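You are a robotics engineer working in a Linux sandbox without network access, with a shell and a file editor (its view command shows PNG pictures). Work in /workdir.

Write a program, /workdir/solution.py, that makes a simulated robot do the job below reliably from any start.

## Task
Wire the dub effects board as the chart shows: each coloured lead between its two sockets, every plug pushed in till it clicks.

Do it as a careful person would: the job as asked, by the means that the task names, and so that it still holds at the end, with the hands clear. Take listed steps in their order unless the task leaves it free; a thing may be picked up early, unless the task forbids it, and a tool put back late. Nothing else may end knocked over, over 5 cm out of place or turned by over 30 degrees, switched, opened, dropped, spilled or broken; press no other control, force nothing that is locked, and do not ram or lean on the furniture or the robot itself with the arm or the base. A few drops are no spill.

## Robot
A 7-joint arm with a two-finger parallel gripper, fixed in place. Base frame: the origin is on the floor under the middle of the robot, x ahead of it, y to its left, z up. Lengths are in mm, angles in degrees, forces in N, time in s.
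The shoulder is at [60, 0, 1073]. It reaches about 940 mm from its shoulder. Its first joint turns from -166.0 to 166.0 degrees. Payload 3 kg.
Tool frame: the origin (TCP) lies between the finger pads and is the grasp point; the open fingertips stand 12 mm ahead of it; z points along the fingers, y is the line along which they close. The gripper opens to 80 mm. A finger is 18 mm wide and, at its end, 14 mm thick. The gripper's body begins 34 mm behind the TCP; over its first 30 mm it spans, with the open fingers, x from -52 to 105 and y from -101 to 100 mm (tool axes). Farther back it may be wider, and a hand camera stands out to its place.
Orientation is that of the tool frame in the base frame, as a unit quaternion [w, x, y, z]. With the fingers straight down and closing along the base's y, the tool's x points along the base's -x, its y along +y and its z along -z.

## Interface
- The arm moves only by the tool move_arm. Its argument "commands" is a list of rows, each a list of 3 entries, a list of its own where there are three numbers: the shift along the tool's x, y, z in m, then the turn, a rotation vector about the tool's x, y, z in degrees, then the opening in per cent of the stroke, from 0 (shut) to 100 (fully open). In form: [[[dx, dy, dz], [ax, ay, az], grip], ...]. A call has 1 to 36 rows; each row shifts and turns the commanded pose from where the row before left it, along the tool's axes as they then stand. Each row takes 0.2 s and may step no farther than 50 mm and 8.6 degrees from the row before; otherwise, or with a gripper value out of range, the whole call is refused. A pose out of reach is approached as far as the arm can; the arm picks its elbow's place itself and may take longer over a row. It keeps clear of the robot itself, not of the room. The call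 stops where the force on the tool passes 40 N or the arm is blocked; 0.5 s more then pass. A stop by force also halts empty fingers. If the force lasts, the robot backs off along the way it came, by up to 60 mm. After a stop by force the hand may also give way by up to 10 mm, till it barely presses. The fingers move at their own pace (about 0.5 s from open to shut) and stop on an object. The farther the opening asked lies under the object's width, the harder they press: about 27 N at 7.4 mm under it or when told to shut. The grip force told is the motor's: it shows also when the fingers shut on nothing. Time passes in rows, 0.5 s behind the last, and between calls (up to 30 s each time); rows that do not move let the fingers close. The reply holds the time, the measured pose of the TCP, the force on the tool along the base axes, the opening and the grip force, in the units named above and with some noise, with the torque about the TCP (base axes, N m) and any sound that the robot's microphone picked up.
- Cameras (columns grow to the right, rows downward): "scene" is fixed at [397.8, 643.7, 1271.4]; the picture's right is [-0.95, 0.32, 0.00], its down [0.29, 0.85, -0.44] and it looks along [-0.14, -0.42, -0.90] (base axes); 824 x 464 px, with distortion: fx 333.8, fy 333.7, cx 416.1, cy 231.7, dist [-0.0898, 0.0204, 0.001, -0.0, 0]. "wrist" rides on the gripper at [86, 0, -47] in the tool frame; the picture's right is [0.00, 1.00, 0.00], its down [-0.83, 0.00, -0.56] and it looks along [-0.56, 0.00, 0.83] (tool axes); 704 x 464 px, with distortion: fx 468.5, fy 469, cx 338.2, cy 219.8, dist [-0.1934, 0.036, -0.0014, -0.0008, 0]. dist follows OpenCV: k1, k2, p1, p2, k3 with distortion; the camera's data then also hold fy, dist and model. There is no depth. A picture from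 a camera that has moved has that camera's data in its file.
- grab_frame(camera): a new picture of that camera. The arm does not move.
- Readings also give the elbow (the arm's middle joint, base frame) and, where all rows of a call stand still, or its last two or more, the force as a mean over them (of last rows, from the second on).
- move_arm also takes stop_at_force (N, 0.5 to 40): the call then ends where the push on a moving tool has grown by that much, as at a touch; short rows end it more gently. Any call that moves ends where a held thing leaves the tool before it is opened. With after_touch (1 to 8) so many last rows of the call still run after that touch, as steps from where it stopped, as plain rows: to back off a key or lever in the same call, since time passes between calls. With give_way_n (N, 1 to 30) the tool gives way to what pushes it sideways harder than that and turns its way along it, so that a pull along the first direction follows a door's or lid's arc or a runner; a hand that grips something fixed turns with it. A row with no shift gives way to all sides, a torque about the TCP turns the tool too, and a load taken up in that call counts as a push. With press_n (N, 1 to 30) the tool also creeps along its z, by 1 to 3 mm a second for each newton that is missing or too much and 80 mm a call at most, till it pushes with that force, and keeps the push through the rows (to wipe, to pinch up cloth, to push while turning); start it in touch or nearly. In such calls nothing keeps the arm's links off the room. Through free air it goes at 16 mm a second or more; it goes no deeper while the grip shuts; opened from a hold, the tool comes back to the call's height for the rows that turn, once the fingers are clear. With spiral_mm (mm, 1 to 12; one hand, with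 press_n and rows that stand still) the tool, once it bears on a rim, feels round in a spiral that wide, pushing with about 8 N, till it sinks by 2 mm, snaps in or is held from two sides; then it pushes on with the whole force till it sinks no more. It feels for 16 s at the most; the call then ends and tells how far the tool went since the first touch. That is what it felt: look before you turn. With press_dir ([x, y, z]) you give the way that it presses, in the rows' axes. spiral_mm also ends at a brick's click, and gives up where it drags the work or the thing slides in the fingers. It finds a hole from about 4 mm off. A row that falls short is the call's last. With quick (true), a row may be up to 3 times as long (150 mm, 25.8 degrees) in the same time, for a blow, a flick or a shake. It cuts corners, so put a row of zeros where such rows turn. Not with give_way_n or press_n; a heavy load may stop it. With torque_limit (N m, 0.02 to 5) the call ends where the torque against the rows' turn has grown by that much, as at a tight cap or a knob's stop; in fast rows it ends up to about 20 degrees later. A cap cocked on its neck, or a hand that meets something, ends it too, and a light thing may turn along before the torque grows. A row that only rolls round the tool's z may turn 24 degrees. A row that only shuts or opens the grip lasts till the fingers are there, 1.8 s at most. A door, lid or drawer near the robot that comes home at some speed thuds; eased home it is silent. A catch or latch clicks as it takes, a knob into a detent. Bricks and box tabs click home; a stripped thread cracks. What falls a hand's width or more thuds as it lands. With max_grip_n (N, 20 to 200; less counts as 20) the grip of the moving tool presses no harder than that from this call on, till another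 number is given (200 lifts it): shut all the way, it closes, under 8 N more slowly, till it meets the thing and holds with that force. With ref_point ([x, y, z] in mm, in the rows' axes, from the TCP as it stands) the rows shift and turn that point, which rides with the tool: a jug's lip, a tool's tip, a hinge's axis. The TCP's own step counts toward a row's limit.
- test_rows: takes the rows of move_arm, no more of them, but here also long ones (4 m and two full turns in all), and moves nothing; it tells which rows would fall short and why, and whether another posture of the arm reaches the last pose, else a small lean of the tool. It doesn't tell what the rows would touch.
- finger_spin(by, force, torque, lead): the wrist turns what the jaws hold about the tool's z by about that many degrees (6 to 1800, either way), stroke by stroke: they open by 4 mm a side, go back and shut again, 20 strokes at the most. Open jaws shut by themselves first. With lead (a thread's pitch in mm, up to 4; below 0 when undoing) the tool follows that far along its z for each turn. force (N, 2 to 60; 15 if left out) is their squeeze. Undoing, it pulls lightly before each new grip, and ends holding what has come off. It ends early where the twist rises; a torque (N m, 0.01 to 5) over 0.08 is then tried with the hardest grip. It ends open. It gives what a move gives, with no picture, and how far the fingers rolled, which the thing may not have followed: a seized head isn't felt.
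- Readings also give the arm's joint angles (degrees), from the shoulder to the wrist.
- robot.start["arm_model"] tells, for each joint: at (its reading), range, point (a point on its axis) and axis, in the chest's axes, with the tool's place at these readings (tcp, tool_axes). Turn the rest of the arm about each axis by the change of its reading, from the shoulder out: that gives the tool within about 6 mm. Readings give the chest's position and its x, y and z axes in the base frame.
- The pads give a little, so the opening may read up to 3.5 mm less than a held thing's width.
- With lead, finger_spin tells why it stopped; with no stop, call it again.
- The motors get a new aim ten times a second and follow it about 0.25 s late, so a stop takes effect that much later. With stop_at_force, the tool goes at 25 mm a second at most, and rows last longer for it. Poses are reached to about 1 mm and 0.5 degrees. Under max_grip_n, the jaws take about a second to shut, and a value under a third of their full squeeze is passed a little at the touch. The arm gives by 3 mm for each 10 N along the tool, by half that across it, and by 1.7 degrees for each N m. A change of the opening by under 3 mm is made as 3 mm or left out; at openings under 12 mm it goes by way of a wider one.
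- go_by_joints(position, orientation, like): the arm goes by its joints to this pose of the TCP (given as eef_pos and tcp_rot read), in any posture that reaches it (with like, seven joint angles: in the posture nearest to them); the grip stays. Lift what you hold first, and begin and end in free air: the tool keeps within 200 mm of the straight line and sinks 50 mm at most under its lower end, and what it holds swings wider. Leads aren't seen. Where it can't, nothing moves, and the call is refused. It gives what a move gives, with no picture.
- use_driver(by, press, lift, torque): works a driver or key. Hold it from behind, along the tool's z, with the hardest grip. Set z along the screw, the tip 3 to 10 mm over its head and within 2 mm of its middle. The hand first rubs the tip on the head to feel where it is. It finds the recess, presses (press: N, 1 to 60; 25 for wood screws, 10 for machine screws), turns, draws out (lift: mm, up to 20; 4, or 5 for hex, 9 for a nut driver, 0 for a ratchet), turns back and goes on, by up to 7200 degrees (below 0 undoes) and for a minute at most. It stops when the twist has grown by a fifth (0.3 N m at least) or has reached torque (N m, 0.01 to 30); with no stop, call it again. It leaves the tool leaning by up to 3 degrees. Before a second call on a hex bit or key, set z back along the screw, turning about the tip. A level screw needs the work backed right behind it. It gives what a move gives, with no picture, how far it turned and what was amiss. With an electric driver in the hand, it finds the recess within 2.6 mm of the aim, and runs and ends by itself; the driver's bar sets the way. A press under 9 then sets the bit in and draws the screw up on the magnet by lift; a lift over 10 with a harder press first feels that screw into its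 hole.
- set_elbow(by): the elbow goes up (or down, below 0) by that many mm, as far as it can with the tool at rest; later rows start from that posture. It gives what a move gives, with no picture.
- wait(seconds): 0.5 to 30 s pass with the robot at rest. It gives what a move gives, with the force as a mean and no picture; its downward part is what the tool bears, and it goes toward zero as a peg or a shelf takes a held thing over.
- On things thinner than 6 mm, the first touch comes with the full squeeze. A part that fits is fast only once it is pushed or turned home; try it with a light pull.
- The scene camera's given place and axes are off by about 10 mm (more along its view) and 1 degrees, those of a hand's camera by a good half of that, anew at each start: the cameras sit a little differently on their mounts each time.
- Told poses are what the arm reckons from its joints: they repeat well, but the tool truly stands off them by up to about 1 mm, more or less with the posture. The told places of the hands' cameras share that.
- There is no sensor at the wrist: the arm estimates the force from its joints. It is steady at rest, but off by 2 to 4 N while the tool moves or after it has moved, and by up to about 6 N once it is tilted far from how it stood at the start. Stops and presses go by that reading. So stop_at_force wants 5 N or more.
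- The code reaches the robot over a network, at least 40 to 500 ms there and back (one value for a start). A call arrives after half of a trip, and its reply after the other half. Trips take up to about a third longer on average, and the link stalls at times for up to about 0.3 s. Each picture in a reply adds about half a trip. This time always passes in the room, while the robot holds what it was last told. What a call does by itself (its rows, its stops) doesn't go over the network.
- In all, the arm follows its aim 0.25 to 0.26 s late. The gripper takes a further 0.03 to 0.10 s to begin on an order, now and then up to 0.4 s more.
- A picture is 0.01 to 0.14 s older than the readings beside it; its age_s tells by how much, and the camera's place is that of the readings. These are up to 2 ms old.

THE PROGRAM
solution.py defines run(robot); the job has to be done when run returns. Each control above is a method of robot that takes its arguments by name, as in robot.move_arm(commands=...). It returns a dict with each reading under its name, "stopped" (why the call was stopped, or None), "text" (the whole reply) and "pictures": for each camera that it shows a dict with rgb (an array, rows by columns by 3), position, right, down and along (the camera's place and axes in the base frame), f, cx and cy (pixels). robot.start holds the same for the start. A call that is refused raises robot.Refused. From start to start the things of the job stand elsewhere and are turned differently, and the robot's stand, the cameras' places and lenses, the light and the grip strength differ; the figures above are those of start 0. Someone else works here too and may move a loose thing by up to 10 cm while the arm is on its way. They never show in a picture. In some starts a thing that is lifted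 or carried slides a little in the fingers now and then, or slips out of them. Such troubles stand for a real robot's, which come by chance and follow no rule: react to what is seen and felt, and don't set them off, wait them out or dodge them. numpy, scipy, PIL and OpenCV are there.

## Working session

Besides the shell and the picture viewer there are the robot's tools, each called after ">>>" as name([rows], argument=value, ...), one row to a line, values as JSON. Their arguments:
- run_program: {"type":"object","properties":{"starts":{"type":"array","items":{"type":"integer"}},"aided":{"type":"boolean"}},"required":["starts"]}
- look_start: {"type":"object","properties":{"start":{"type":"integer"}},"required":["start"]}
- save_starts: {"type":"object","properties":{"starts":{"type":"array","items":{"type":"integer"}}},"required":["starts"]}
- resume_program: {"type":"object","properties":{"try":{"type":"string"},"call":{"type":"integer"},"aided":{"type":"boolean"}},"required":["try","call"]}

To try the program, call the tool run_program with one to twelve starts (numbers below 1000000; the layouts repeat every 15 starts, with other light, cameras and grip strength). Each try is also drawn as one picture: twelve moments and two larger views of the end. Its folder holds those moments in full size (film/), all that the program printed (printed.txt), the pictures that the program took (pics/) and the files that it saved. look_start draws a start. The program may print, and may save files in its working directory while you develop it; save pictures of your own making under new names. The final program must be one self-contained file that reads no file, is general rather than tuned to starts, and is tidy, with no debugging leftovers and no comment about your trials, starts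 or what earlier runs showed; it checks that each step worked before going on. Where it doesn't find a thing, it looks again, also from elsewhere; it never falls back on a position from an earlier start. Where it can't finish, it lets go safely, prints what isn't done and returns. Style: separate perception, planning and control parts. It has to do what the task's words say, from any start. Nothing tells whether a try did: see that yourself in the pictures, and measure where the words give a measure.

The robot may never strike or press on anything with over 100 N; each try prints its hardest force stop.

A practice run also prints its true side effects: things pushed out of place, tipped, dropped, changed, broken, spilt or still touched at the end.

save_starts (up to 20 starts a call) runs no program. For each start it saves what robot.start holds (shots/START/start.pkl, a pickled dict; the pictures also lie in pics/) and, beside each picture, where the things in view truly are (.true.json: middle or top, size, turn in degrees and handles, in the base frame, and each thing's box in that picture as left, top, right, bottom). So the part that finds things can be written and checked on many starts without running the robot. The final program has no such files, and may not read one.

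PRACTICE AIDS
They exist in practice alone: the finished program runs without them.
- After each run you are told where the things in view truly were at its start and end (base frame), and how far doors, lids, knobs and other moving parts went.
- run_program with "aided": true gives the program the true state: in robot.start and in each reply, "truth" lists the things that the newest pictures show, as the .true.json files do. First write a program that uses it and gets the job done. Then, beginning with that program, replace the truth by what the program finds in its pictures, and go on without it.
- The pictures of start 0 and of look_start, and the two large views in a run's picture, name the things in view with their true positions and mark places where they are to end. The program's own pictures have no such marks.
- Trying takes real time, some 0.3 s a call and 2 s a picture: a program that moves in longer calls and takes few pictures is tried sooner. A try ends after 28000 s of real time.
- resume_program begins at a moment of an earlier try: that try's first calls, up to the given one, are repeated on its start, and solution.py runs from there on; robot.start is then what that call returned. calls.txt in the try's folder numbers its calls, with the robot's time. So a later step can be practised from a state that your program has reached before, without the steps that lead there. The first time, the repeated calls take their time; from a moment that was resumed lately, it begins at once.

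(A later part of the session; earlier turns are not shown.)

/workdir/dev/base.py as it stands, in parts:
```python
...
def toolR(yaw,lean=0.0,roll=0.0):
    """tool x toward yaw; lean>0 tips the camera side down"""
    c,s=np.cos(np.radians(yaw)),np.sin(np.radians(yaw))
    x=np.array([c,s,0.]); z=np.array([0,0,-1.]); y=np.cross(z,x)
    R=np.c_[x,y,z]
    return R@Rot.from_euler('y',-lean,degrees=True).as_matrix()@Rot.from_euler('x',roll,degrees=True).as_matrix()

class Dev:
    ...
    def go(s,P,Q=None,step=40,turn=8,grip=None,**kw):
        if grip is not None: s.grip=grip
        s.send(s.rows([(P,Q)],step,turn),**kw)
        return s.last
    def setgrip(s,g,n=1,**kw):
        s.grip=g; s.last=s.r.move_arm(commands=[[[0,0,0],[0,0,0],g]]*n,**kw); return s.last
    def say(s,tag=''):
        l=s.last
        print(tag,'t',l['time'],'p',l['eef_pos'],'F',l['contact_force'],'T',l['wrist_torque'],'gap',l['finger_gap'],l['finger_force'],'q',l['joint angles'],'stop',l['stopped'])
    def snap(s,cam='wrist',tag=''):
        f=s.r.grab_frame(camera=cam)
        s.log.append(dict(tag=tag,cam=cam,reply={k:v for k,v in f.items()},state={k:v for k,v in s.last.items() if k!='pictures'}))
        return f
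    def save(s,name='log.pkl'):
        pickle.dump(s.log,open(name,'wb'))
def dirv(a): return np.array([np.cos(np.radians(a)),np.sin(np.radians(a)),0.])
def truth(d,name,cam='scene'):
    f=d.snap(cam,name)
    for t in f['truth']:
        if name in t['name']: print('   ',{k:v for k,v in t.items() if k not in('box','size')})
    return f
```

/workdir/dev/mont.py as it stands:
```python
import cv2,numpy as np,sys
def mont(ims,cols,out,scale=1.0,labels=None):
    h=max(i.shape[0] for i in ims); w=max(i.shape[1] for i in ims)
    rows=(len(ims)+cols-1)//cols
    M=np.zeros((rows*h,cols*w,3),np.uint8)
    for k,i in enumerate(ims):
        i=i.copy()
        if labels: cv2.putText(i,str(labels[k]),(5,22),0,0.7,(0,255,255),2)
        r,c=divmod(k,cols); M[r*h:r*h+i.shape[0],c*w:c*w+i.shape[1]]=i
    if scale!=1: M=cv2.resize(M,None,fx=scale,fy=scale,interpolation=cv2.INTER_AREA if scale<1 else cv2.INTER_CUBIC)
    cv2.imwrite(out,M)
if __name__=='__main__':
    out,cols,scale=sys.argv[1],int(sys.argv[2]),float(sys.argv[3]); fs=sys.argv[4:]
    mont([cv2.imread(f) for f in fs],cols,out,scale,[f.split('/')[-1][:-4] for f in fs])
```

>>> run_program(starts=[0], aided=true)

```text
start 0: the program ran to its end; ended at 46 s after 38 calls; force stops 0; side effects: fx blue lead is still touched; picture: runs/004_start0/film.png
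truly, at the start (base frame, mm): green patch lead middle [153.0, 749.0, 733.0]; green plug middle [38.0, 724.0, 737.0], turned -68.0 degrees; green plug middle [53.0, 687.0, 737.0], turned -68.0 degrees; white patch lead middle [246.0, 746.0, 733.0]; white plug middle [143.0, 688.0, 737.0], turned -51.0 degrees; white plug middle [168.0, 657.0, 737.0], turned -51.0 degrees; red patch lead middle [309.0, 645.0, 733.0]; red plug middle [207.0, 616.0, 737.0], turned -80.0 degrees; red plug middle [213.0, 577.0, 737.0], turned -80.0 degrees; blue patch lead middle [596.0, 309.0, 733.0]; blue plug middle [508.0, 231.0, 737.0], turned -37.0 degrees; blue plug middle [539.0, 206.0, 737.0], turned -38.0 degrees; yellow patch lead middle [659.0, 202.0, 733.0]; yellow plug middle [558.0, 143.0, 737.0], turned -50.0 degrees; yellow plug middle [583.0, 112.0, 737.0], turned -50.0 degrees
truly, at the end (base frame, mm): green patch lead middle [153.0, 749.0, 733.0]; green plug middle [38.0, 724.0, 737.0], turned -68.0 degrees; green plug middle [53.0, 687.0, 737.0], turned -68.0 degrees; white patch lead middle [246.0, 746.0, 733.0]; white plug middle [143.0, 688.0, 737.0], turned -51.0 degrees; white plug middle [168.0, 657.0, 737.0], turned -51.0 degrees; red patch lead middle [309.0, 645.0, 733.0]; red plug middle [207.0, 616.0, 737.0], turned -80.0 degrees; red plug middle [213.0, 577.0, 737.0], turned -80.0 degrees; blue patch lead middle [550.0, 308.0, 983.0]; blue plug middle [544.0, 300.0, 806.0], turned -120.0 degrees; blue plug middle [489.0, 211.0, 1040.0], turned -140.0 degrees; yellow patch lead middle [687.0, 167.0, 735.0]; yellow plug middle [567.0, 172.0, 738.0], turned -81.0 degrees; yellow plug middle [584.0, 108.0, 739.0], turned -75.0 degrees
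0, 1116.0], 'yaw': -58.0, 'tilt': 31, 'foot_top_z': [1078.0, 1154.0]}
    {'name': 'yellow patch lead', 'centre': [687.0, 167.0, 735.0], 'corners': [[749.0, 164.0, 732.0], [741.0, 199.0, 733.0], [605.0, 178.0, 738.0], [620.0, 117.0, 745.0]], 'top_z': 748.0}
    {'name': 'yellow plug', 'centre': [567.0, 172.0, 738.0], 'yaw': -81.0, 'tilt': 90, 'foot_top_z': [730.0, 745.0]}
    {'name': 'yellow plug', 'centre': [584.0, 108.0, 739.0], 'yaw': -75.0, 'tilt': 81, 'foot_top_z': [724.0, 754.0]}
down t 35.8 p [577.0, 254.2, 742.8] F [-0.3, -0.2, -1.1] T [0.15, -0.08, 0.08] gap 23.8 0.0 q [55.1, 43.3, -26.6, 116.1, 38.7, 29.6, -51.6] stop None
grip t 36.9 p [576.9, 254.2, 742.6] F [-0.1, -0.3, -0.9] T [0.13, -0.03, 0.11] gap 3.5 26.8 q [55.1, 43.3, -26.5, 116.1, 38.7, 29.6, -51.6] stop None
up t 39.4 p [576.4, 253.6, 842.9] F [0.5, 0.3, -1.8] T [-0.17, 0.02, -0.08] gap 3.5 27.1 q [62.5, 30.7, -36.1, 120.5, 29.8, 37.7, -46.3] stop None
    {'name': 'blue patch lead', 'centre': [598.0, 300.0, 785.0], 'corners': [[644.0, 347.0, 789.0], [643.0, 348.0, 778.0], [528.0, 259.0, 738.0], [563.0, 235.0, 838.0]], 'top_z': 838.0}
    {'name': 'blue plug', 'centre': [499.0, 235.0, 738.0], 'yaw': -51.0, 'tilt': 90, 'foot_top_z': [729.0, 746.0]}
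    {'name': 'blue plug', 'centre': [544.0, 202.0, 838.0], 'yaw': -31.0, 'tilt': 90, 'foot_top_z': [828.0, 847.0]}
up t 43.2 p [514.9, 255.0, 1072.9] F [0.2, -0.1, -0.4] T [-0.02, -0.06, -0.09] gap 3.5 26.5 q [74.4, -6.2, -43.9, 123.4, -5.2, 61.1, -18.7] stop None
    {'name': 'blue patch lead', 'centre': [546.0, 298.0, 967.0], 'corners': [[502.0, 236.0, 1068.0], [566.0, 332.0, 971.0], [566.0, 332.0, 977.0], [502.0, 236.0, 1068.0]], 'top_z': 1068.0}
    {'name': 'blue plug', 'centre': [544.0, 283.0, 787.0], 'yaw': -120.0, 'tilt': 7, 'foot_top_z': [747.0, 827.0]}
    {'name': 'blue plug', 'centre': [482.0, 204.0, 1070.0], 'yaw': 124.0, 'tilt': 93, 'foot_top_z': [1060.0, 1080.0]}
up t 45.5 p [516.7, 254.6, 1073.2] F [0.6, -1.1, 0.5] T [-0.05, -0.03, -0.08] gap 3.5 26.7 q [76.6, -21.3, -49.5, 144.2, -8.1, 22.7, -19.8] stop None
    {'name': 'blue patch lead', 'centre': [555.0, 311.0, 985.0], 'corners': [[507.0, 240.0, 1057.0], [575.0, 346.0, 990.0], [575.0, 346.0, 996.0], [507.0, 240.0, 1057.0]], 'top_z': 1072.0}
    {'name': 'blue plug', 'centre': [558.0, 311.0, 808.0], 'yaw': -120.0, 'tilt': 3, 'foot_top_z': [769.0, 848.0]}
    {'name': 'blue plug', 'centre': [489.0, 211.0, 1040.0], 'yaw': -142.0, 'tilt': 64, 'foot_top_z': [1015.0, 1065.0]}
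```

```bash
cd /workdir; head -22 runs/004_start0/printed.txt | cut -c1-200; P=runs/004_start0/pics; ls $P/*.png | xargs -n1 basename | tr '\n' ' '; python3 dev/mont.py tmp/a.png 3 0.75 $(ls $P/*wrist.png | sed -n '3,6p;8p;10p') $(ls $P/*scene.png | sed -n '3,5p;7,9p')
```

```text
down t 6.9 p [587.9, 116.2, 743.4] F [0.8, -0.2, 0.8] T [0.12, 0.09, 0.07] gap 30.4 0.1 q [37.0, 37.8, -20.9, 124.3, 33.7, 23.1, -51.3] stop None
grip t 8.4 p [587.8, 116.3, 743.5] F [0.8, 0.0, 0.6] T [0.01, 0.16, 0.07] gap 13.6 27.1 q [37.1, 37.8, -21.0, 124.3, 33.8, 23.1, -50.9] stop None
up t 10.4 p [588.5, 116.3, 802.7] F [0.6, 0.8, -1.5] T [-0.03, 0.08, 0.02] gap 13.6 27.2 q [41.4, 29.6, -26.7, 127.1, 27.1, 28.9, -46.3] stop None
    {'name': 'yellow patch lead', 'centre': [661.0, 197.0, 756.0], 'corners': [[721.0, 220.0, 753.0], [702.0, 241.0, 738.0], [584.0, 170.0, 737.0], [613.0, 137.0, 798.0]], 'top_z': 798.0}
    {'name': 'yellow plug', 'centre': [555.0, 146.0, 737.0], 'yaw': -50.0, 'tilt': 90, 'foot_top_z': [727.0, 748.0]}
    {'name': 'yellow plug', 'centre': [584.0, 112.0, 798.0], 'yaw': -50.0, 'tilt': 91, 'foot_top_z': [790.0, 806.0]}
up t 13.4 p [588.9, 116.4, 943.8] F [0.6, -0.7, -0.1] T [-0.06, 0.05, -0.21] gap 13.6 27.2 q [48.2, 10.8, -36.1, 127.6, 8.9, 44.0, -34.3] stop None
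    {'name': 'yellow patch lead', 'centre': [654.0, 183.0, 846.0], 'corners': [[706.0, 199.0, 851.0], [702.0, 208.0, 831.0], [578.0, 166.0, 760.0], [613.0, 137.0, 938.0]], 'top_z': 938.0}
    {'name': 'yellow plug', 'centre': [547.0, 148.0, 746.0], 'yaw': -111.0, 'tilt': 68, 'foot_top_z': [723.0, 769.0]}
    {'name': 'yellow plug', 'centre': [584.0, 112.0, 938.0], 'yaw': -49.0, 'tilt': 90, 'foot_top_z': [930.0, 947.0]}
up t 17.2 p [488.6, 216.2, 1124.2] F [2.3, 0.1, -0.4] T [-0.05, 0.11, -0.03] gap 13.6 26.8 q [57.9, -15.6, -28.6, 125.5, -7.8, 68.7, -6.8] stop None
    {'name': 'yellow patch lead', 'centre': [571.0, 258.0, 995.0], 'corners': [[600.0, 250.0, 996.0], [598.0, 252.0, 980.0], [513.0, 238.0, 1119.0], [513.0, 238.0, 1119.0]], 'top_z': 1119.0}
    {'name': 'yellow plug', 'centre': [572.0, 264.0, 808.0], 'yaw': 152.0, 'tilt': 4, 'foot_top_z': [768.0, 847.0]}
    {'name': 'yellow plug', 'centre': [484.0, 213.0, 1119.0], 'yaw': -50.0, 'tilt': 91, 'foot_top_z': [1110.0, 1127.0]}
lean t 20.2 p [488.5, 216.6, 1123.7] F [1.2, -0.2, -0.5] T [-0.1, 0.09, -0.24] gap 13.4 27.2 q [59.0, -28.5, -39.0, 163.2, -16.5, -17.9, -7.8] stop None
    {'name': 'yellow patch lead', 'centre': [558.0, 273.0, 1059.0], 'corners': [[592.0, 275.0, 1068.0], [546.0, 294.0, 922.0], [504.0, 230.0, 1149.0], [504.0, 230.0, 1149.0]], 'top_z': 1164.0}
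    {'name': 'yellow plug', 'centre': [541.0, 295.0, 879.0], 'yaw': 176.0, 'tilt': 6, 'foot_top_z': [839.0, 918.0]}
    {'name': 'yellow plug', 'centre': [489.0, 218.0, 1116.0], 'yaw': -58.0, 'tilt': 31, 'foot_top_z': [1078.0, 1154.0]}
    {'name': 'yellow patch lead', 'centre': [687.0, 167.0, 735.0], 'corners': [[749.0, 164.0, 732.0], [741.0, 199.0, 733.0], [605.0, 178.0, 738.0], [620.0, 117.0, 745.0]], 'top_z': 748.0}
    {'name': 'yellow plug', 'centre': [567.0, 172.0, 738.0], 'yaw': -81.0, 'tilt': 90, 'foot_top_z': [730.0, 745.0]}
    {'name': 'yellow plug', 'centre': [584.0, 108.0, 739.0], 'yaw': -75.0, 'tilt': 81, 'foot_top_z': [724.0, 754.0]}
down t 35.8 p [577.0, 254.2, 742.8] F [-0.3, -0.2, -1.1] T [0.15, -0.08, 0.08] gap 23.8 0.0 q [55.1, 43.3, -26.6, 116.1, 38.7, 29.6, -51.6] stop None
000_scene.png 000_wrist.png 004_wrist.png 006_wrist.png 008_wrist.png 011_wrist.png 012_scene.png 014_wrist.png 015_scene.png 017_wrist.png 018_scene.png 020_wrist.png 021_scene.png 029_scene.png 033_wrist.png 036_wrist.png 037_scene.png 039_wrist.png 040_scene.png 042_wrist.png 043_scene.png 
```

View /workdir/tmp/a.png

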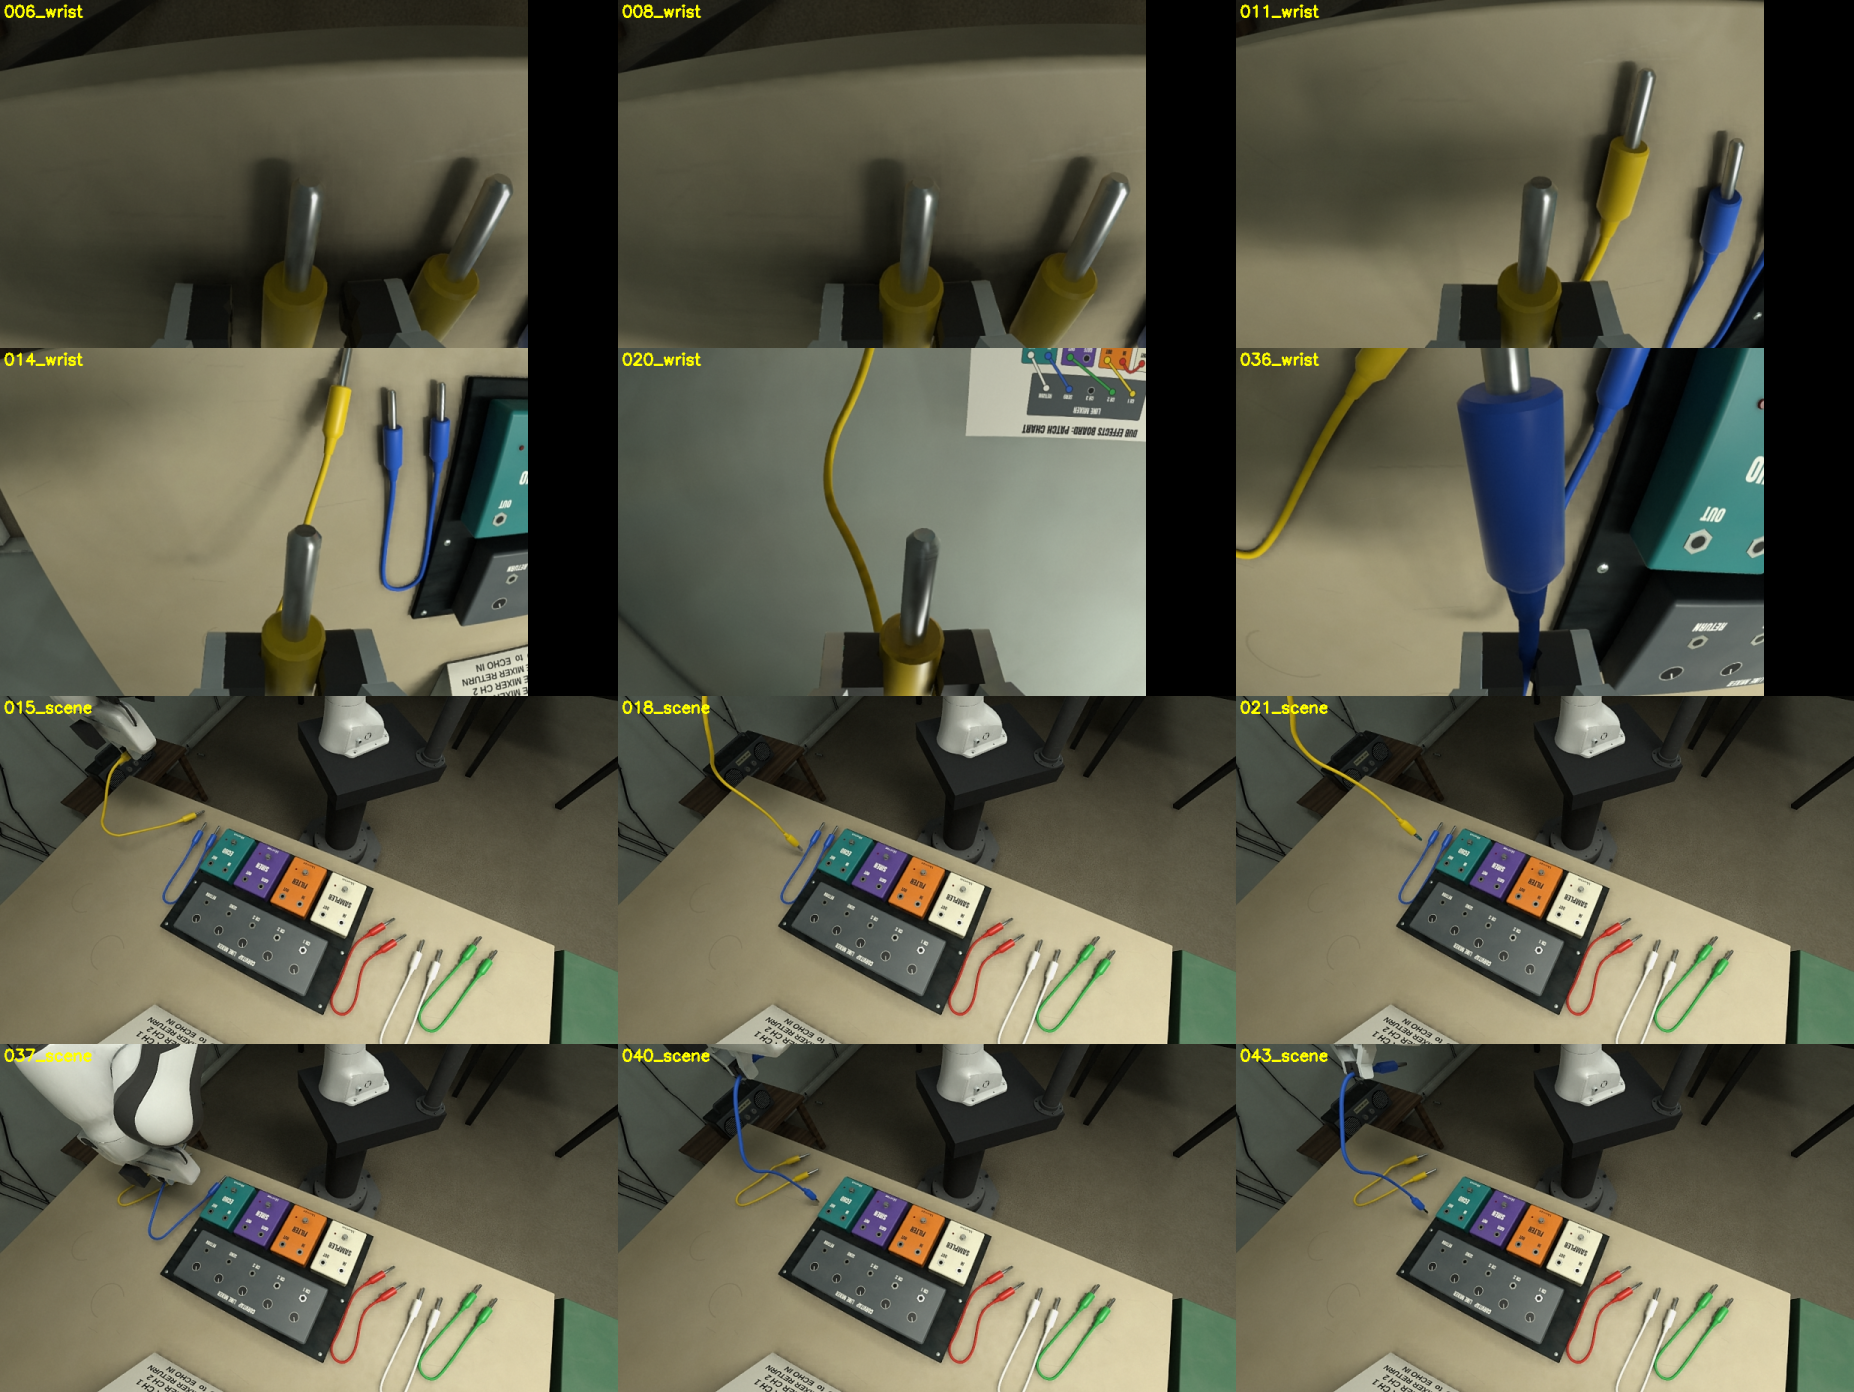

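```bash
cd /workdir; cat >> dev/base.py <<'EOF'
O0=np.array([404.2,432.1,0]); U0=dirv(-45); V0=dirv(45); Z=np.array([0,0,1.])
def B(u,v,z): return O0+u*U0+v*V0+z*Z
def held(d,name,show=True):
    f=d.snap('wrist',name)
    ts=[t for t in f['truth'] if t['name']==name+' plug']
    if not ts: print('  not seen'); return None
    t=min(ts,key=lambda t:np.linalg.norm(np.array(t['centre'])-d.p))
    c=d.R.T@(np.array(t['centre'])-d.p)
    print('    held centre(tool)',c,'tilt',t['tilt'],'yaw',t['yaw'],'world',t['centre'])
    return t
EOF
cat > dev/e3.py <<'EOF'
def run(robot):
    d=Dev(robot)
    c=np.array([583,112,737.5]); a=dirv(220)
    R=toolR(220); S=51
    G=c-a*(S-39); G[2]=743.2
    d.go(G+[0,0,200],R,grip=38); d.go(G+[0,0,30],R)
    d.go(G,R,step=10); d.setgrip(0); d.say('grip')
    d.go(G+[0,0,120],R,step=20); held(d,'yellow')
    Pt=np.array([0,0,5.7]); n=-U0
    def pose(beta,phi,back=0):
        b=np.radians(beta); R=toolR(135,phi)
        ax=n*np.cos(b)-Z*np.sin(b)
        T=B(177,-35,764)-n*(2.6+back)     # centre of the tip's ball
        P=T-ax*(S-3)
        return P-R@Pt,R
    p,R=pose(25,25,10); d.go(p+Z*80,R,step=25); d.go(p,R,step=15); d.say('pre'); held(d,'yellow')
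    p,R=pose(25,25,-0.5); d.go(p,R,step=3); d.say('touch'); held(d,'yellow')
    for beta,phi in ((32,25),(40,25),(50,20),(60,10),(65,0),(70,-10),(70,-20)):
        p,R=pose(beta,phi,-0.5); d.go(p,R,step=3,turn=3); d.say(f'b{beta} phi{phi} th{90-beta+phi}'); held(d,'yellow')
    d.go(d.p-n*10,step=5); d.say('back'); held(d,'yellow'); d.snap('scene')
    d.go(d.p+Z*60,toolR(135,0),step=15); d.say('up'); held(d,'yellow'); d.snap('scene')
    d.save()
EOF
cat dev/base.py dev/e3.py > solution.py
```

```text
(no output)
```

>>> run_program(starts=[0], aided=true)

```text
start 0: the program ran to its end; ended at 34 s after 31 calls; force stops 0; side effects: fx yellow lead b is still touched; fx yellow lead is still touched; picture: runs/005_start0/film.png
truly, at the start (base frame, mm): green patch lead middle [153.0, 749.0, 733.0]; green plug middle [38.0, 724.0, 737.0], turned -68.0 degrees; green plug middle [53.0, 687.0, 737.0], turned -68.0 degrees; white patch lead middle [246.0, 746.0, 733.0]; white plug middle [143.0, 688.0, 737.0], turned -51.0 degrees; white plug middle [168.0, 657.0, 737.0], turned -51.0 degrees; red patch lead middle [309.0, 645.0, 733.0]; red plug middle [207.0, 616.0, 737.0], turned -80.0 degrees; red plug middle [213.0, 577.0, 737.0], turned -80.0 degrees; blue patch lead middle [596.0, 309.0, 733.0]; blue plug middle [508.0, 231.0, 737.0], turned -37.0 degrees; blue plug middle [539.0, 206.0, 737.0], turned -38.0 degrees; yellow patch lead middle [659.0, 202.0, 733.0]; yellow plug middle [558.0, 143.0, 737.0], turned -50.0 degrees; yellow plug middle [583.0, 112.0, 737.0], turned -50.0 degrees
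truly, at the end (base frame, mm): green patch lead middle [153.0, 749.0, 733.0]; green plug middle [38.0, 724.0, 737.0], turned -68.0 degrees; green plug middle [53.0, 687.0, 737.0], turned -68.0 degrees; white patch lead middle [246.0, 746.0, 733.0]; white plug middle [143.0, 688.0, 737.0], turned -51.0 degrees; white plug middle [168.0, 657.0, 737.0], turned -51.0 degrees; red patch lead middle [309.0, 645.0, 733.0]; red plug middle [207.0, 616.0, 737.0], turned -80.0 degrees; red plug middle [213.0, 577.0, 737.0], turned -80.0 degrees; blue patch lead middle [596.0, 309.0, 733.0]; blue plug middle [508.0, 231.0, 737.0], turned -37.0 degrees; blue plug middle [539.0, 206.0, 737.0], turned -38.0 degrees; yellow patch lead middle [600.0, 218.0, 858.0]; yellow plug middle [529.0, 174.0, 748.0], turned -154.0 degrees; yellow plug middle [526.0, 261.0, 858.0], turned -120.0 degrees
tilt 65 yaw -134.0 world [537.0, 249.0, 779.0]
touch t 16.9 p [535.7, 251.9, 789.6] F [2.3, -1.7, 0.0] T [0.11, 0.2, -0.08] gap 13.9 27.0 q [90.1, 47.9, -51.1, 129.7, 31.3, 20.8, 65.0] stop None
    held centre(tool) [10.95 -0.45  5.54] tilt 66 yaw -134.0 world [530.0, 257.0, 780.0]
b32 phi25 th83 t 18.3 p [534.5, 251.1, 794.0] F [4.7, -4.3, -1.7] T [-0.37, 0.09, -0.11] gap 13.9 26.9 q [91.3, 47.8, -52.2, 130.2, 30.6, 21.3, 65.4] stop None
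    held centre(tool) [10.92 -0.36  5.9 ] tilt 65 yaw -134.0 world [529.0, 256.0, 784.0]
b40 phi25 th75 t 20.2 p [531.1, 254.3, 801.3] F [5.9, -6.5, 1.0] T [-0.3, 0.04, -0.17] gap 13.9 27.1 q [92.8, 46.9, -53.2, 130.9, 30.4, 21.4, 65.7] stop None
    held centre(tool) [11.09 -0.27  7.26] tilt 52 yaw -134.0 world [526.0, 259.0, 790.0]
b50 phi20 th60 t 21.8 p [526.1, 261.2, 806.7] F [5.9, -6.9, 0.4] T [-0.34, -0.08, -0.14] gap 14.1 27.1 q [90.1, 42.5, -51.5, 130.9, 31.3, 23.1, 63.0] stop None
    held centre(tool) [ 7.94 -0.25  9.55] tilt 38 yaw -126.0 world [523.0, 264.0, 795.0]
b60 phi10 th40 t 23.8 p [522.5, 265.2, 810.5] F [6.1, -4.5, -0.3] T [-0.14, -0.14, -0.02] gap 14.1 27.2 q [81.9, 35.8, -45.9, 129.9, 34.5, 27.0, 55.6] stop None
    held centre(tool) [ 5.31 -0.51 12.78] tilt 30 yaw -122.0 world [520.0, 267.0, 797.0]
b65 phi0 th25 t 25.6 p [520.3, 267.0, 812.6] F [4.6, -4.0, -2.6] T [-0.04, -0.23, -0.04] gap 14.1 26.8 q [73.8, 32.0, -40.6, 128.1, 39.0, 32.7, 48.4] stop None
    held centre(tool) [ 2.41 -0.89 13.59] tilt 26 yaw -121.0 world [518.0, 268.0, 799.0]
b70 phi-10 th10 t 27.4 p [518.4, 268.0, 815.2] F [5.6, -4.6, -2.7] T [-0.14, -0.19, 0.12] gap 14.1 26.9 q [65.9, 30.0, -36.0, 125.9, 44.5, 40.1, 41.2] stop None
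    held centre(tool) [-0.95 -0.35 15.26] tilt 24 yaw -121.0 world [517.0, 269.0, 800.0]
b70 phi-20 th0 t 29.3 p [520.1, 266.5, 814.8] F [5.9, -4.6, -0.2] T [-0.29, -0.29, 0.0] gap 14.1 27.5 q [58.4, 30.7, -32.6, 122.3, 49.1, 49.6, 35.0] stop None
    held centre(tool) [-3.03 -0.4  15.72] tilt 27 yaw -122.0 world [518.0, 268.0, 799.0]
back t 30.8 p [524.6, 262.9, 814.1] F [0.0, -0.7, 0.5] T [0.02, -0.18, -0.09] gap 14.1 27.0 q [58.4, 31.8, -33.8, 121.2, 50.1, 51.7, 33.7] stop None
    held centre(tool) [-3.98 -0.29 15.72] tilt 28 yaw -122.0 world [523.0, 264.0, 798.0]
up t 33.1 p [523.6, 263.2, 874.5] F [0.2, 0.5, -0.2] T [-0.12, -0.03, -0.05] gap 14.1 26.2 q [77.9, 23.1, -47.2, 129.8, 28.2, 37.1, 55.1] stop None
    held centre(tool) [-3.2   0.09 16.51] tilt 7 yaw -120.0 world [526.0, 261.0, 858.0]
```

```bash
cd /workdir; R=$(ls -d runs/* | tail -1); sed 's/ q \[.*\]//' $R/printed.txt | cut -c1-200; P=$R/pics; python3 dev/mont.py tmp/a.png 3 0.7 $(ls $P/*wrist.png | sed -n '3,4p;6p;8,9p;11,13p') $(ls $P/*scene.png | tail -1)
```

```text
grip t 7.6 p [591.4, 119.9, 743.7] F [0.5, 1.3, 1.0] T [-0.29, 0.12, 0.0] gap 13.9 27.0 stop None
    held centre(tool) [11.12 -0.24  6.12] tilt 90 yaw -50.0 world [584.0, 112.0, 857.0]
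pre t 15.0 p [542.5, 244.0, 788.9] F [2.1, -0.1, 1.5] T [-0.03, 0.3, -0.13] gap 13.9 27.1 stop None
    held centre(tool) [10.93 -0.41  5.8 ] tilt 65 yaw -134.0 world [537.0, 249.0, 779.0]
touch t 16.9 p [535.7, 251.9, 789.6] F [2.3, -1.7, 0.0] T [0.11, 0.2, -0.08] gap 13.9 27.0 stop None
    held centre(tool) [10.95 -0.45  5.54] tilt 66 yaw -134.0 world [530.0, 257.0, 780.0]
b32 phi25 th83 t 18.3 p [534.5, 251.1, 794.0] F [4.7, -4.3, -1.7] T [-0.37, 0.09, -0.11] gap 13.9 26.9 stop None
    held centre(tool) [10.92 -0.36  5.9 ] tilt 65 yaw -134.0 world [529.0, 256.0, 784.0]
b40 phi25 th75 t 20.2 p [531.1, 254.3, 801.3] F [5.9, -6.5, 1.0] T [-0.3, 0.04, -0.17] gap 13.9 27.1 stop None
    held centre(tool) [11.09 -0.27  7.26] tilt 52 yaw -134.0 world [526.0, 259.0, 790.0]
b50 phi20 th60 t 21.8 p [526.1, 261.2, 806.7] F [5.9, -6.9, 0.4] T [-0.34, -0.08, -0.14] gap 14.1 27.1 stop None
    held centre(tool) [ 7.94 -0.25  9.55] tilt 38 yaw -126.0 world [523.0, 264.0, 795.0]
b60 phi10 th40 t 23.8 p [522.5, 265.2, 810.5] F [6.1, -4.5, -0.3] T [-0.14, -0.14, -0.02] gap 14.1 27.2 stop None
    held centre(tool) [ 5.31 -0.51 12.78] tilt 30 yaw -122.0 world [520.0, 267.0, 797.0]
b65 phi0 th25 t 25.6 p [520.3, 267.0, 812.6] F [4.6, -4.0, -2.6] T [-0.04, -0.23, -0.04] gap 14.1 26.8 stop None
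    held centre(tool) [ 2.41 -0.89 13.59] tilt 26 yaw -121.0 world [518.0, 268.0, 799.0]
b70 phi-10 th10 t 27.4 p [518.4, 268.0, 815.2] F [5.6, -4.6, -2.7] T [-0.14, -0.19, 0.12] gap 14.1 26.9 stop None
    held centre(tool) [-0.95 -0.35 15.26] tilt 24 yaw -121.0 world [517.0, 269.0, 800.0]
b70 phi-20 th0 t 29.3 p [520.1, 266.5, 814.8] F [5.9, -4.6, -0.2] T [-0.29, -0.29, 0.0] gap 14.1 27.5 stop None
    held centre(tool) [-3.03 -0.4  15.72] tilt 27 yaw -122.0 world [518.0, 268.0, 799.0]
back t 30.8 p [524.6, 262.9, 814.1] F [0.0, -0.7, 0.5] T [0.02, -0.18, -0.09] gap 14.1 27.0 stop None
    held centre(tool) [-3.98 -0.29 15.72] tilt 28 yaw -122.0 world [523.0, 264.0, 798.0]
up t 33.1 p [523.6, 263.2, 874.5] F [0.2, 0.5, -0.2] T [-0.12, -0.03, -0.05] gap 14.1 26.2 stop None
    held centre(tool) [-3.2   0.09 16.51] tilt 7 yaw -120.0 world [526.0, 261.0, 858.0]
```

View /workdir/tmp/a.png

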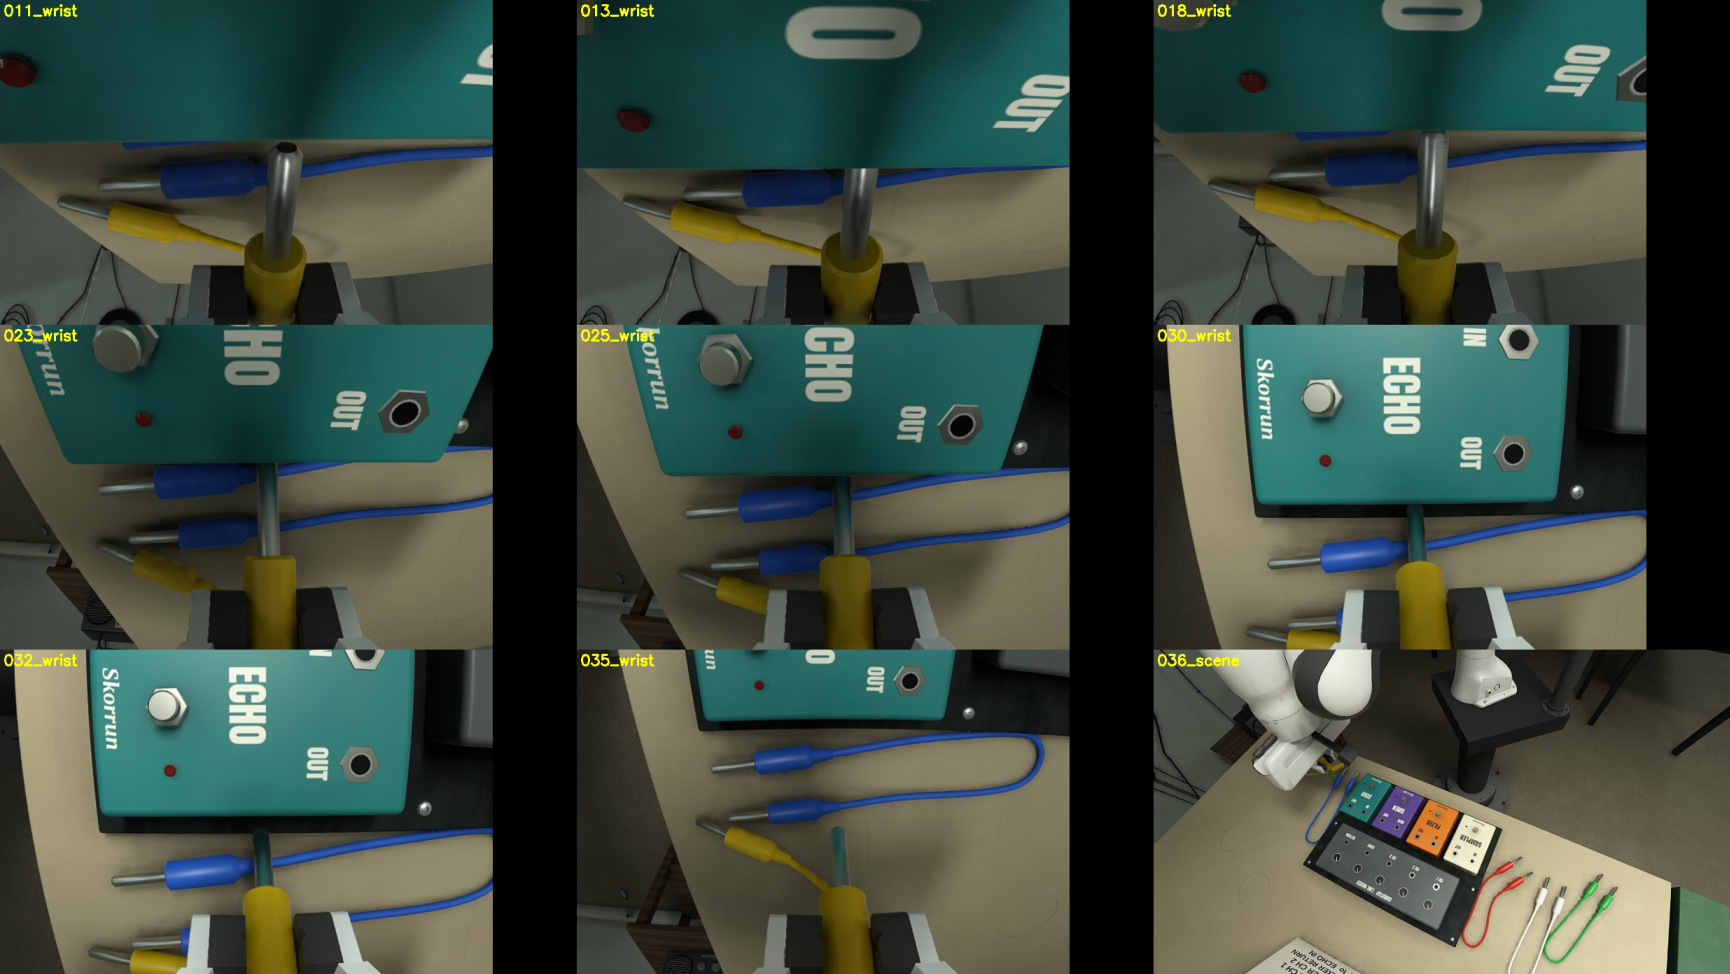

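```bash
cd /workdir; cat > dev/e4.py <<'EOF'
def run(robot):
    d=Dev(robot); d.grip=0
    th=7; ax=np.array([np.sin(np.radians(th)),0,np.cos(np.radians(th))])
    tip=np.array([-3.2,0,16.5])+39*ax
    d.go(d.p+Z*200,step=30)
    R=toolR(225,th)
    def at(u,v,z): return B(u,v,z)-R@tip
    d.go(at(-26,100,1030),R); held(d,'yellow'); truth(d,'yellow')
    d.go(at(-26,0,900),R,step=20); truth(d,'yellow')
    d.go(at(-26,0,780),R,step=20); d.say('above'); held(d,'yellow'); truth(d,'yellow')
    print(B(-26,0,0))
    for z in (774,771,768,764,760,755,750,747,745,743,741,739):
        d.go(at(-26,0,z),R,step=3); d.say(f'z{z}'); print([l for l in d.last['text'].split('\n') if 'sound' in l or 'heard' in l or 'click' in l], [k for k in d.last if k not in robot.start])
        if z in(771,750,739): held(d,'yellow')
    d.setgrip(30,2); d.say('open'); truth(d,'yellow')
    d.go(d.p+Z*60,step=15); d.snap(); d.go(d.p+Z*120,step=25);d.snap(); truth(d,'yellow')
    d.go(B(-26,-100,1000),step=25); d.snap(); truth(d,'yellow')
    d.save()
EOF
cat dev/base.py dev/e4.py > solution.py
```

```text
(no output)
```

>>> resume_program(try="runs/005_start0", call=29, aided=true)

```text
start 0: the program ran to its end; ended at 68 s after 34 calls; force stops 0; side effects: none; picture: runs/006_start0/film.png
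truly, at the start (base frame, mm): green patch lead middle [153.0, 749.0, 733.0]; green plug middle [38.0, 724.0, 737.0], turned -68.0 degrees; green plug middle [53.0, 687.0, 737.0], turned -68.0 degrees; white patch lead middle [246.0, 746.0, 733.0]; white plug middle [143.0, 688.0, 737.0], turned -51.0 degrees; white plug middle [168.0, 657.0, 737.0], turned -51.0 degrees; red patch lead middle [309.0, 645.0, 733.0]; red plug middle [207.0, 616.0, 737.0], turned -80.0 degrees; red plug middle [213.0, 577.0, 737.0], turned -80.0 degrees; blue patch lead middle [596.0, 309.0, 733.0]; blue plug middle [508.0, 231.0, 737.0], turned -37.0 degrees; blue plug middle [539.0, 206.0, 737.0], turned -38.0 degrees; yellow patch lead middle [659.0, 202.0, 733.0]; yellow plug middle [558.0, 143.0, 737.0], turned -50.0 degrees; yellow plug middle [583.0, 112.0, 737.0], turned -50.0 degrees
truly, at the end (base frame, mm): green patch lead middle [153.0, 749.0, 733.0]; green plug middle [38.0, 724.0, 737.0], turned -68.0 degrees; green plug middle [53.0, 687.0, 737.0], turned -68.0 degrees; white patch lead middle [246.0, 746.0, 733.0]; white plug middle [143.0, 688.0, 737.0], turned -51.0 degrees; white plug middle [168.0, 657.0, 737.0], turned -51.0 degrees; red patch lead middle [309.0, 645.0, 733.0]; red plug middle [207.0, 616.0, 737.0], turned -80.0 degrees; red plug middle [213.0, 577.0, 737.0], turned -80.0 degrees; blue patch lead middle [596.0, 309.0, 733.0]; blue plug middle [508.0, 231.0, 737.0], turned -37.0 degrees; blue plug middle [539.0, 206.0, 737.0], turned -38.0 degrees; yellow patch lead middle [419.0, 544.0, 840.0]; yellow plug middle [497.0, 624.0, 747.0], turned -50.0 degrees; yellow plug middle [386.0, 451.0, 779.0], turned -30.0 degrees
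0.6, 4.3, 9.9] T [0.23, -0.16, -0.01] gap 14.1 26.9 q [86.2, 30.0, -27.9, 129.1, 34.5, 20.4, -14.8] stop None
[] []
    held centre(tool) [-3.61  0.02 15.76] tilt 1 yaw -30.0 world [386.0, 451.0, 791.0]
z747 t 54.9 p [382.1, 447.1, 804.8] F [-0.4, 2.9, 15.9] T [0.11, -0.1, 0.07] gap 14.1 27.1 q [86.0, 30.2, -27.7, 129.0, 34.6, 20.3, -14.8] stop None
[] []
z745 t 56.0 p [382.1, 447.2, 798.8] F [1.3, 6.6, 13.1] T [0.2, -0.12, 0.0] gap 14.1 27.1 q [85.3, 31.0, -26.8, 128.8, 35.4, 19.5, -15.4] stop None
[] []
z743 t 56.9 p [382.4, 447.3, 797.6] F [-0.1, 5.8, 12.2] T [0.11, -0.07, -0.06] gap 14.1 27.0 q [85.0, 31.1, -26.5, 128.7, 35.5, 19.5, -15.6] stop None
[] []
z741 t 57.8 p [381.9, 447.1, 796.6] F [2.1, 7.5, 13.5] T [0.15, -0.17, -0.07] gap 14.1 26.9 q [85.0, 31.2, -26.3, 128.8, 35.7, 19.0, -15.7] stop None
[] []
z739 t 58.7 p [382.3, 447.2, 794.5] F [0.8, 8.1, 13.1] T [0.07, -0.12, -0.01] gap 14.1 26.6 q [84.2, 31.4, -25.7, 128.5, 36.1, 19.3, -16.4] stop None
['heard: snap'] ['heard']
    held centre(tool) [-3.38 -0.04 16.03] tilt 1 yaw -30.0 world [386.0, 451.0, 779.0]
open t 60.8 p [382.1, 447.1, 795.0] F [-0.7, 0.0, 3.3] T [-0.16, -0.19, -0.04] gap 24.0 0.0 q [84.2, 31.3, -25.7, 128.6, 36.0, 19.1, -16.3] stop None
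    {'name': 'yellow patch lead', 'centre': [421.0, 545.0, 838.0], 'corners': [[387.0, 452.0, 817.0], [468.0, 605.0, 763.0], [468.0, 605.0, 763.0], [387.0, 452.0, 817.0]], 'top_z': 889.0}
    {'name': 'yellow plug', 'centre': [497.0, 624.0, 748.0], 'yaw': -47.0, 'tilt': 66, 'foot_top_z': [723.0, 772.0]}
    {'name': 'yellow plug', 'centre': [386.0, 451.0, 779.0], 'yaw': -30.0, 'tilt': 1, 'foot_top_z': [740.0, 818.0]}
    {'name': 'yellow patch lead', 'centre': [419.0, 544.0, 840.0], 'corners': [[387.0, 452.0, 817.0], [468.0, 605.0, 763.0], [468.0, 605.0, 763.0], [387.0, 452.0, 817.0]], 'top_z': 892.0}
    {'name': 'yellow plug', 'centre': [497.0, 624.0, 747.0], 'yaw': -50.0, 'tilt': 66, 'foot_top_z': [723.0, 772.0]}
    {'name': 'yellow plug', 'centre': [386.0, 451.0, 779.0], 'yaw': -30.0, 'tilt': 1, 'foot_top_z': [740.0, 818.0]}
    {'name': 'yellow patch lead', 'centre': [419.0, 544.0, 840.0], 'corners': [[387.0, 452.0, 817.0], [468.0, 605.0, 763.0], [468.0, 605.0, 763.0], [387.0, 452.0, 817.0]], 'top_z': 892.0}
    {'name': 'yellow plug', 'centre': [497.0, 624.0, 747.0], 'yaw': -50.0, 'tilt': 66, 'foot_top_z': [723.0, 772.0]}
    {'name': 'yellow plug', 'centre': [386.0, 451.0, 779.0], 'yaw': -30.0, 'tilt': 1, 'foot_top_z': [740.0, 818.0]}
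```

```bash
cd /workdir; R=$(ls -d runs/* | tail -1); sed 's/ q \[.*\]//' $R/printed.txt | grep -v "patch lead" | head -32| cut -c1-170; P=$R/pics; python3 dev/mont.py tmp/a.png 3 0.7 $(ls $P/*wrist.png | tail -7) $(ls $P/*scene.png | sed -n '4p;$p')
```

```text
    held centre(tool) [-2.85 -0.15 17.18] tilt 1 yaw -31.0 world [456.0, 521.0, 1068.0]
    {'name': 'yellow plug', 'centre': [504.0, 571.0, 827.0], 'yaw': 171.0, 'tilt': 3, 'foot_top_z': [788.0, 866.0]}
    {'name': 'yellow plug', 'centre': [456.0, 521.0, 1069.0], 'yaw': -31.0, 'tilt': 1, 'foot_top_z': [1030.0, 1108.0]}
    {'name': 'yellow plug', 'centre': [479.0, 577.0, 780.0], 'yaw': -157.0, 'tilt': 9, 'foot_top_z': [740.0, 820.0]}
    {'name': 'yellow plug', 'centre': [385.0, 450.0, 940.0], 'yaw': -31.0, 'tilt': 1, 'foot_top_z': [901.0, 979.0]}
above t 44.0 p [381.7, 447.1, 834.5] F [1.5, 0.1, 0.3] T [0.0, 0.04, -0.09] gap 14.1 27.0 stop None
    held centre(tool) [-2.5  -0.31 15.91] tilt 1 yaw -31.0 world [385.0, 450.0, 819.0]
    {'name': 'yellow plug', 'centre': [476.0, 582.0, 779.0], 'yaw': -124.0, 'tilt': 3, 'foot_top_z': [740.0, 819.0]}
    {'name': 'yellow plug', 'centre': [385.0, 450.0, 819.0], 'yaw': -31.0, 'tilt': 1, 'foot_top_z': [780.0, 858.0]}
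[385.82 450.48   0.  ]
z774 t 45.9 p [382.6, 445.9, 828.9] F [0.9, 0.0, 0.4] T [-0.06, -0.07, -0.04] gap 14.1 27.1 stop None
[] []
z771 t 47.0 p [381.8, 447.5, 826.4] F [0.5, 0.1, 1.4] T [-0.04, -0.03, 0.11] gap 14.1 27.0 stop None
[] []
    held centre(tool) [-2.05 -0.52 16.76] tilt 1 yaw -30.0 world [385.0, 450.0, 810.0]
z768 t 48.5 p [382.1, 446.6, 822.8] F [0.0, 1.3, 2.8] T [0.06, -0.26, 0.08] gap 14.1 27.0 stop None
[] []
z764 t 49.8 p [382.9, 447.8, 819.5] F [2.0, 4.3, 2.0] T [0.13, -0.09, 0.02] gap 14.1 27.3 stop None
[] []
z760 t 51.0 p [382.2, 447.1, 815.6] F [2.9, 8.3, 1.9] T [0.09, -0.02, -0.06] gap 14.1 27.0 stop None
[] []
z755 t 52.1 p [381.9, 446.9, 811.2] F [2.3, 5.2, 6.0] T [0.19, -0.08, 0.03] gap 14.1 26.9 stop None
[] []
z750 t 53.4 p [382.1, 447.1, 806.2] F [0.6, 4.3, 9.9] T [0.23, -0.16, -0.01] gap 14.1 26.9 stop None
[] []
    held centre(tool) [-3.61  0.02 15.76] tilt 1 yaw -30.0 world [386.0, 451.0, 791.0]
z747 t 54.9 p [382.1, 447.1, 804.8] F [-0.4, 2.9, 15.9] T [0.11, -0.1, 0.07] gap 14.1 27.1 stop None
[] []
z745 t 56.0 p [382.1, 447.2, 798.8] F [1.3, 6.6, 13.1] T [0.2, -0.12, 0.0] gap 14.1 27.1 stop None
[] []
z743 t 56.9 p [382.4, 447.3, 797.6] F [-0.1, 5.8, 12.2] T [0.11, -0.07, -0.06] gap 14.1 27.0 stop None
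[] []
```

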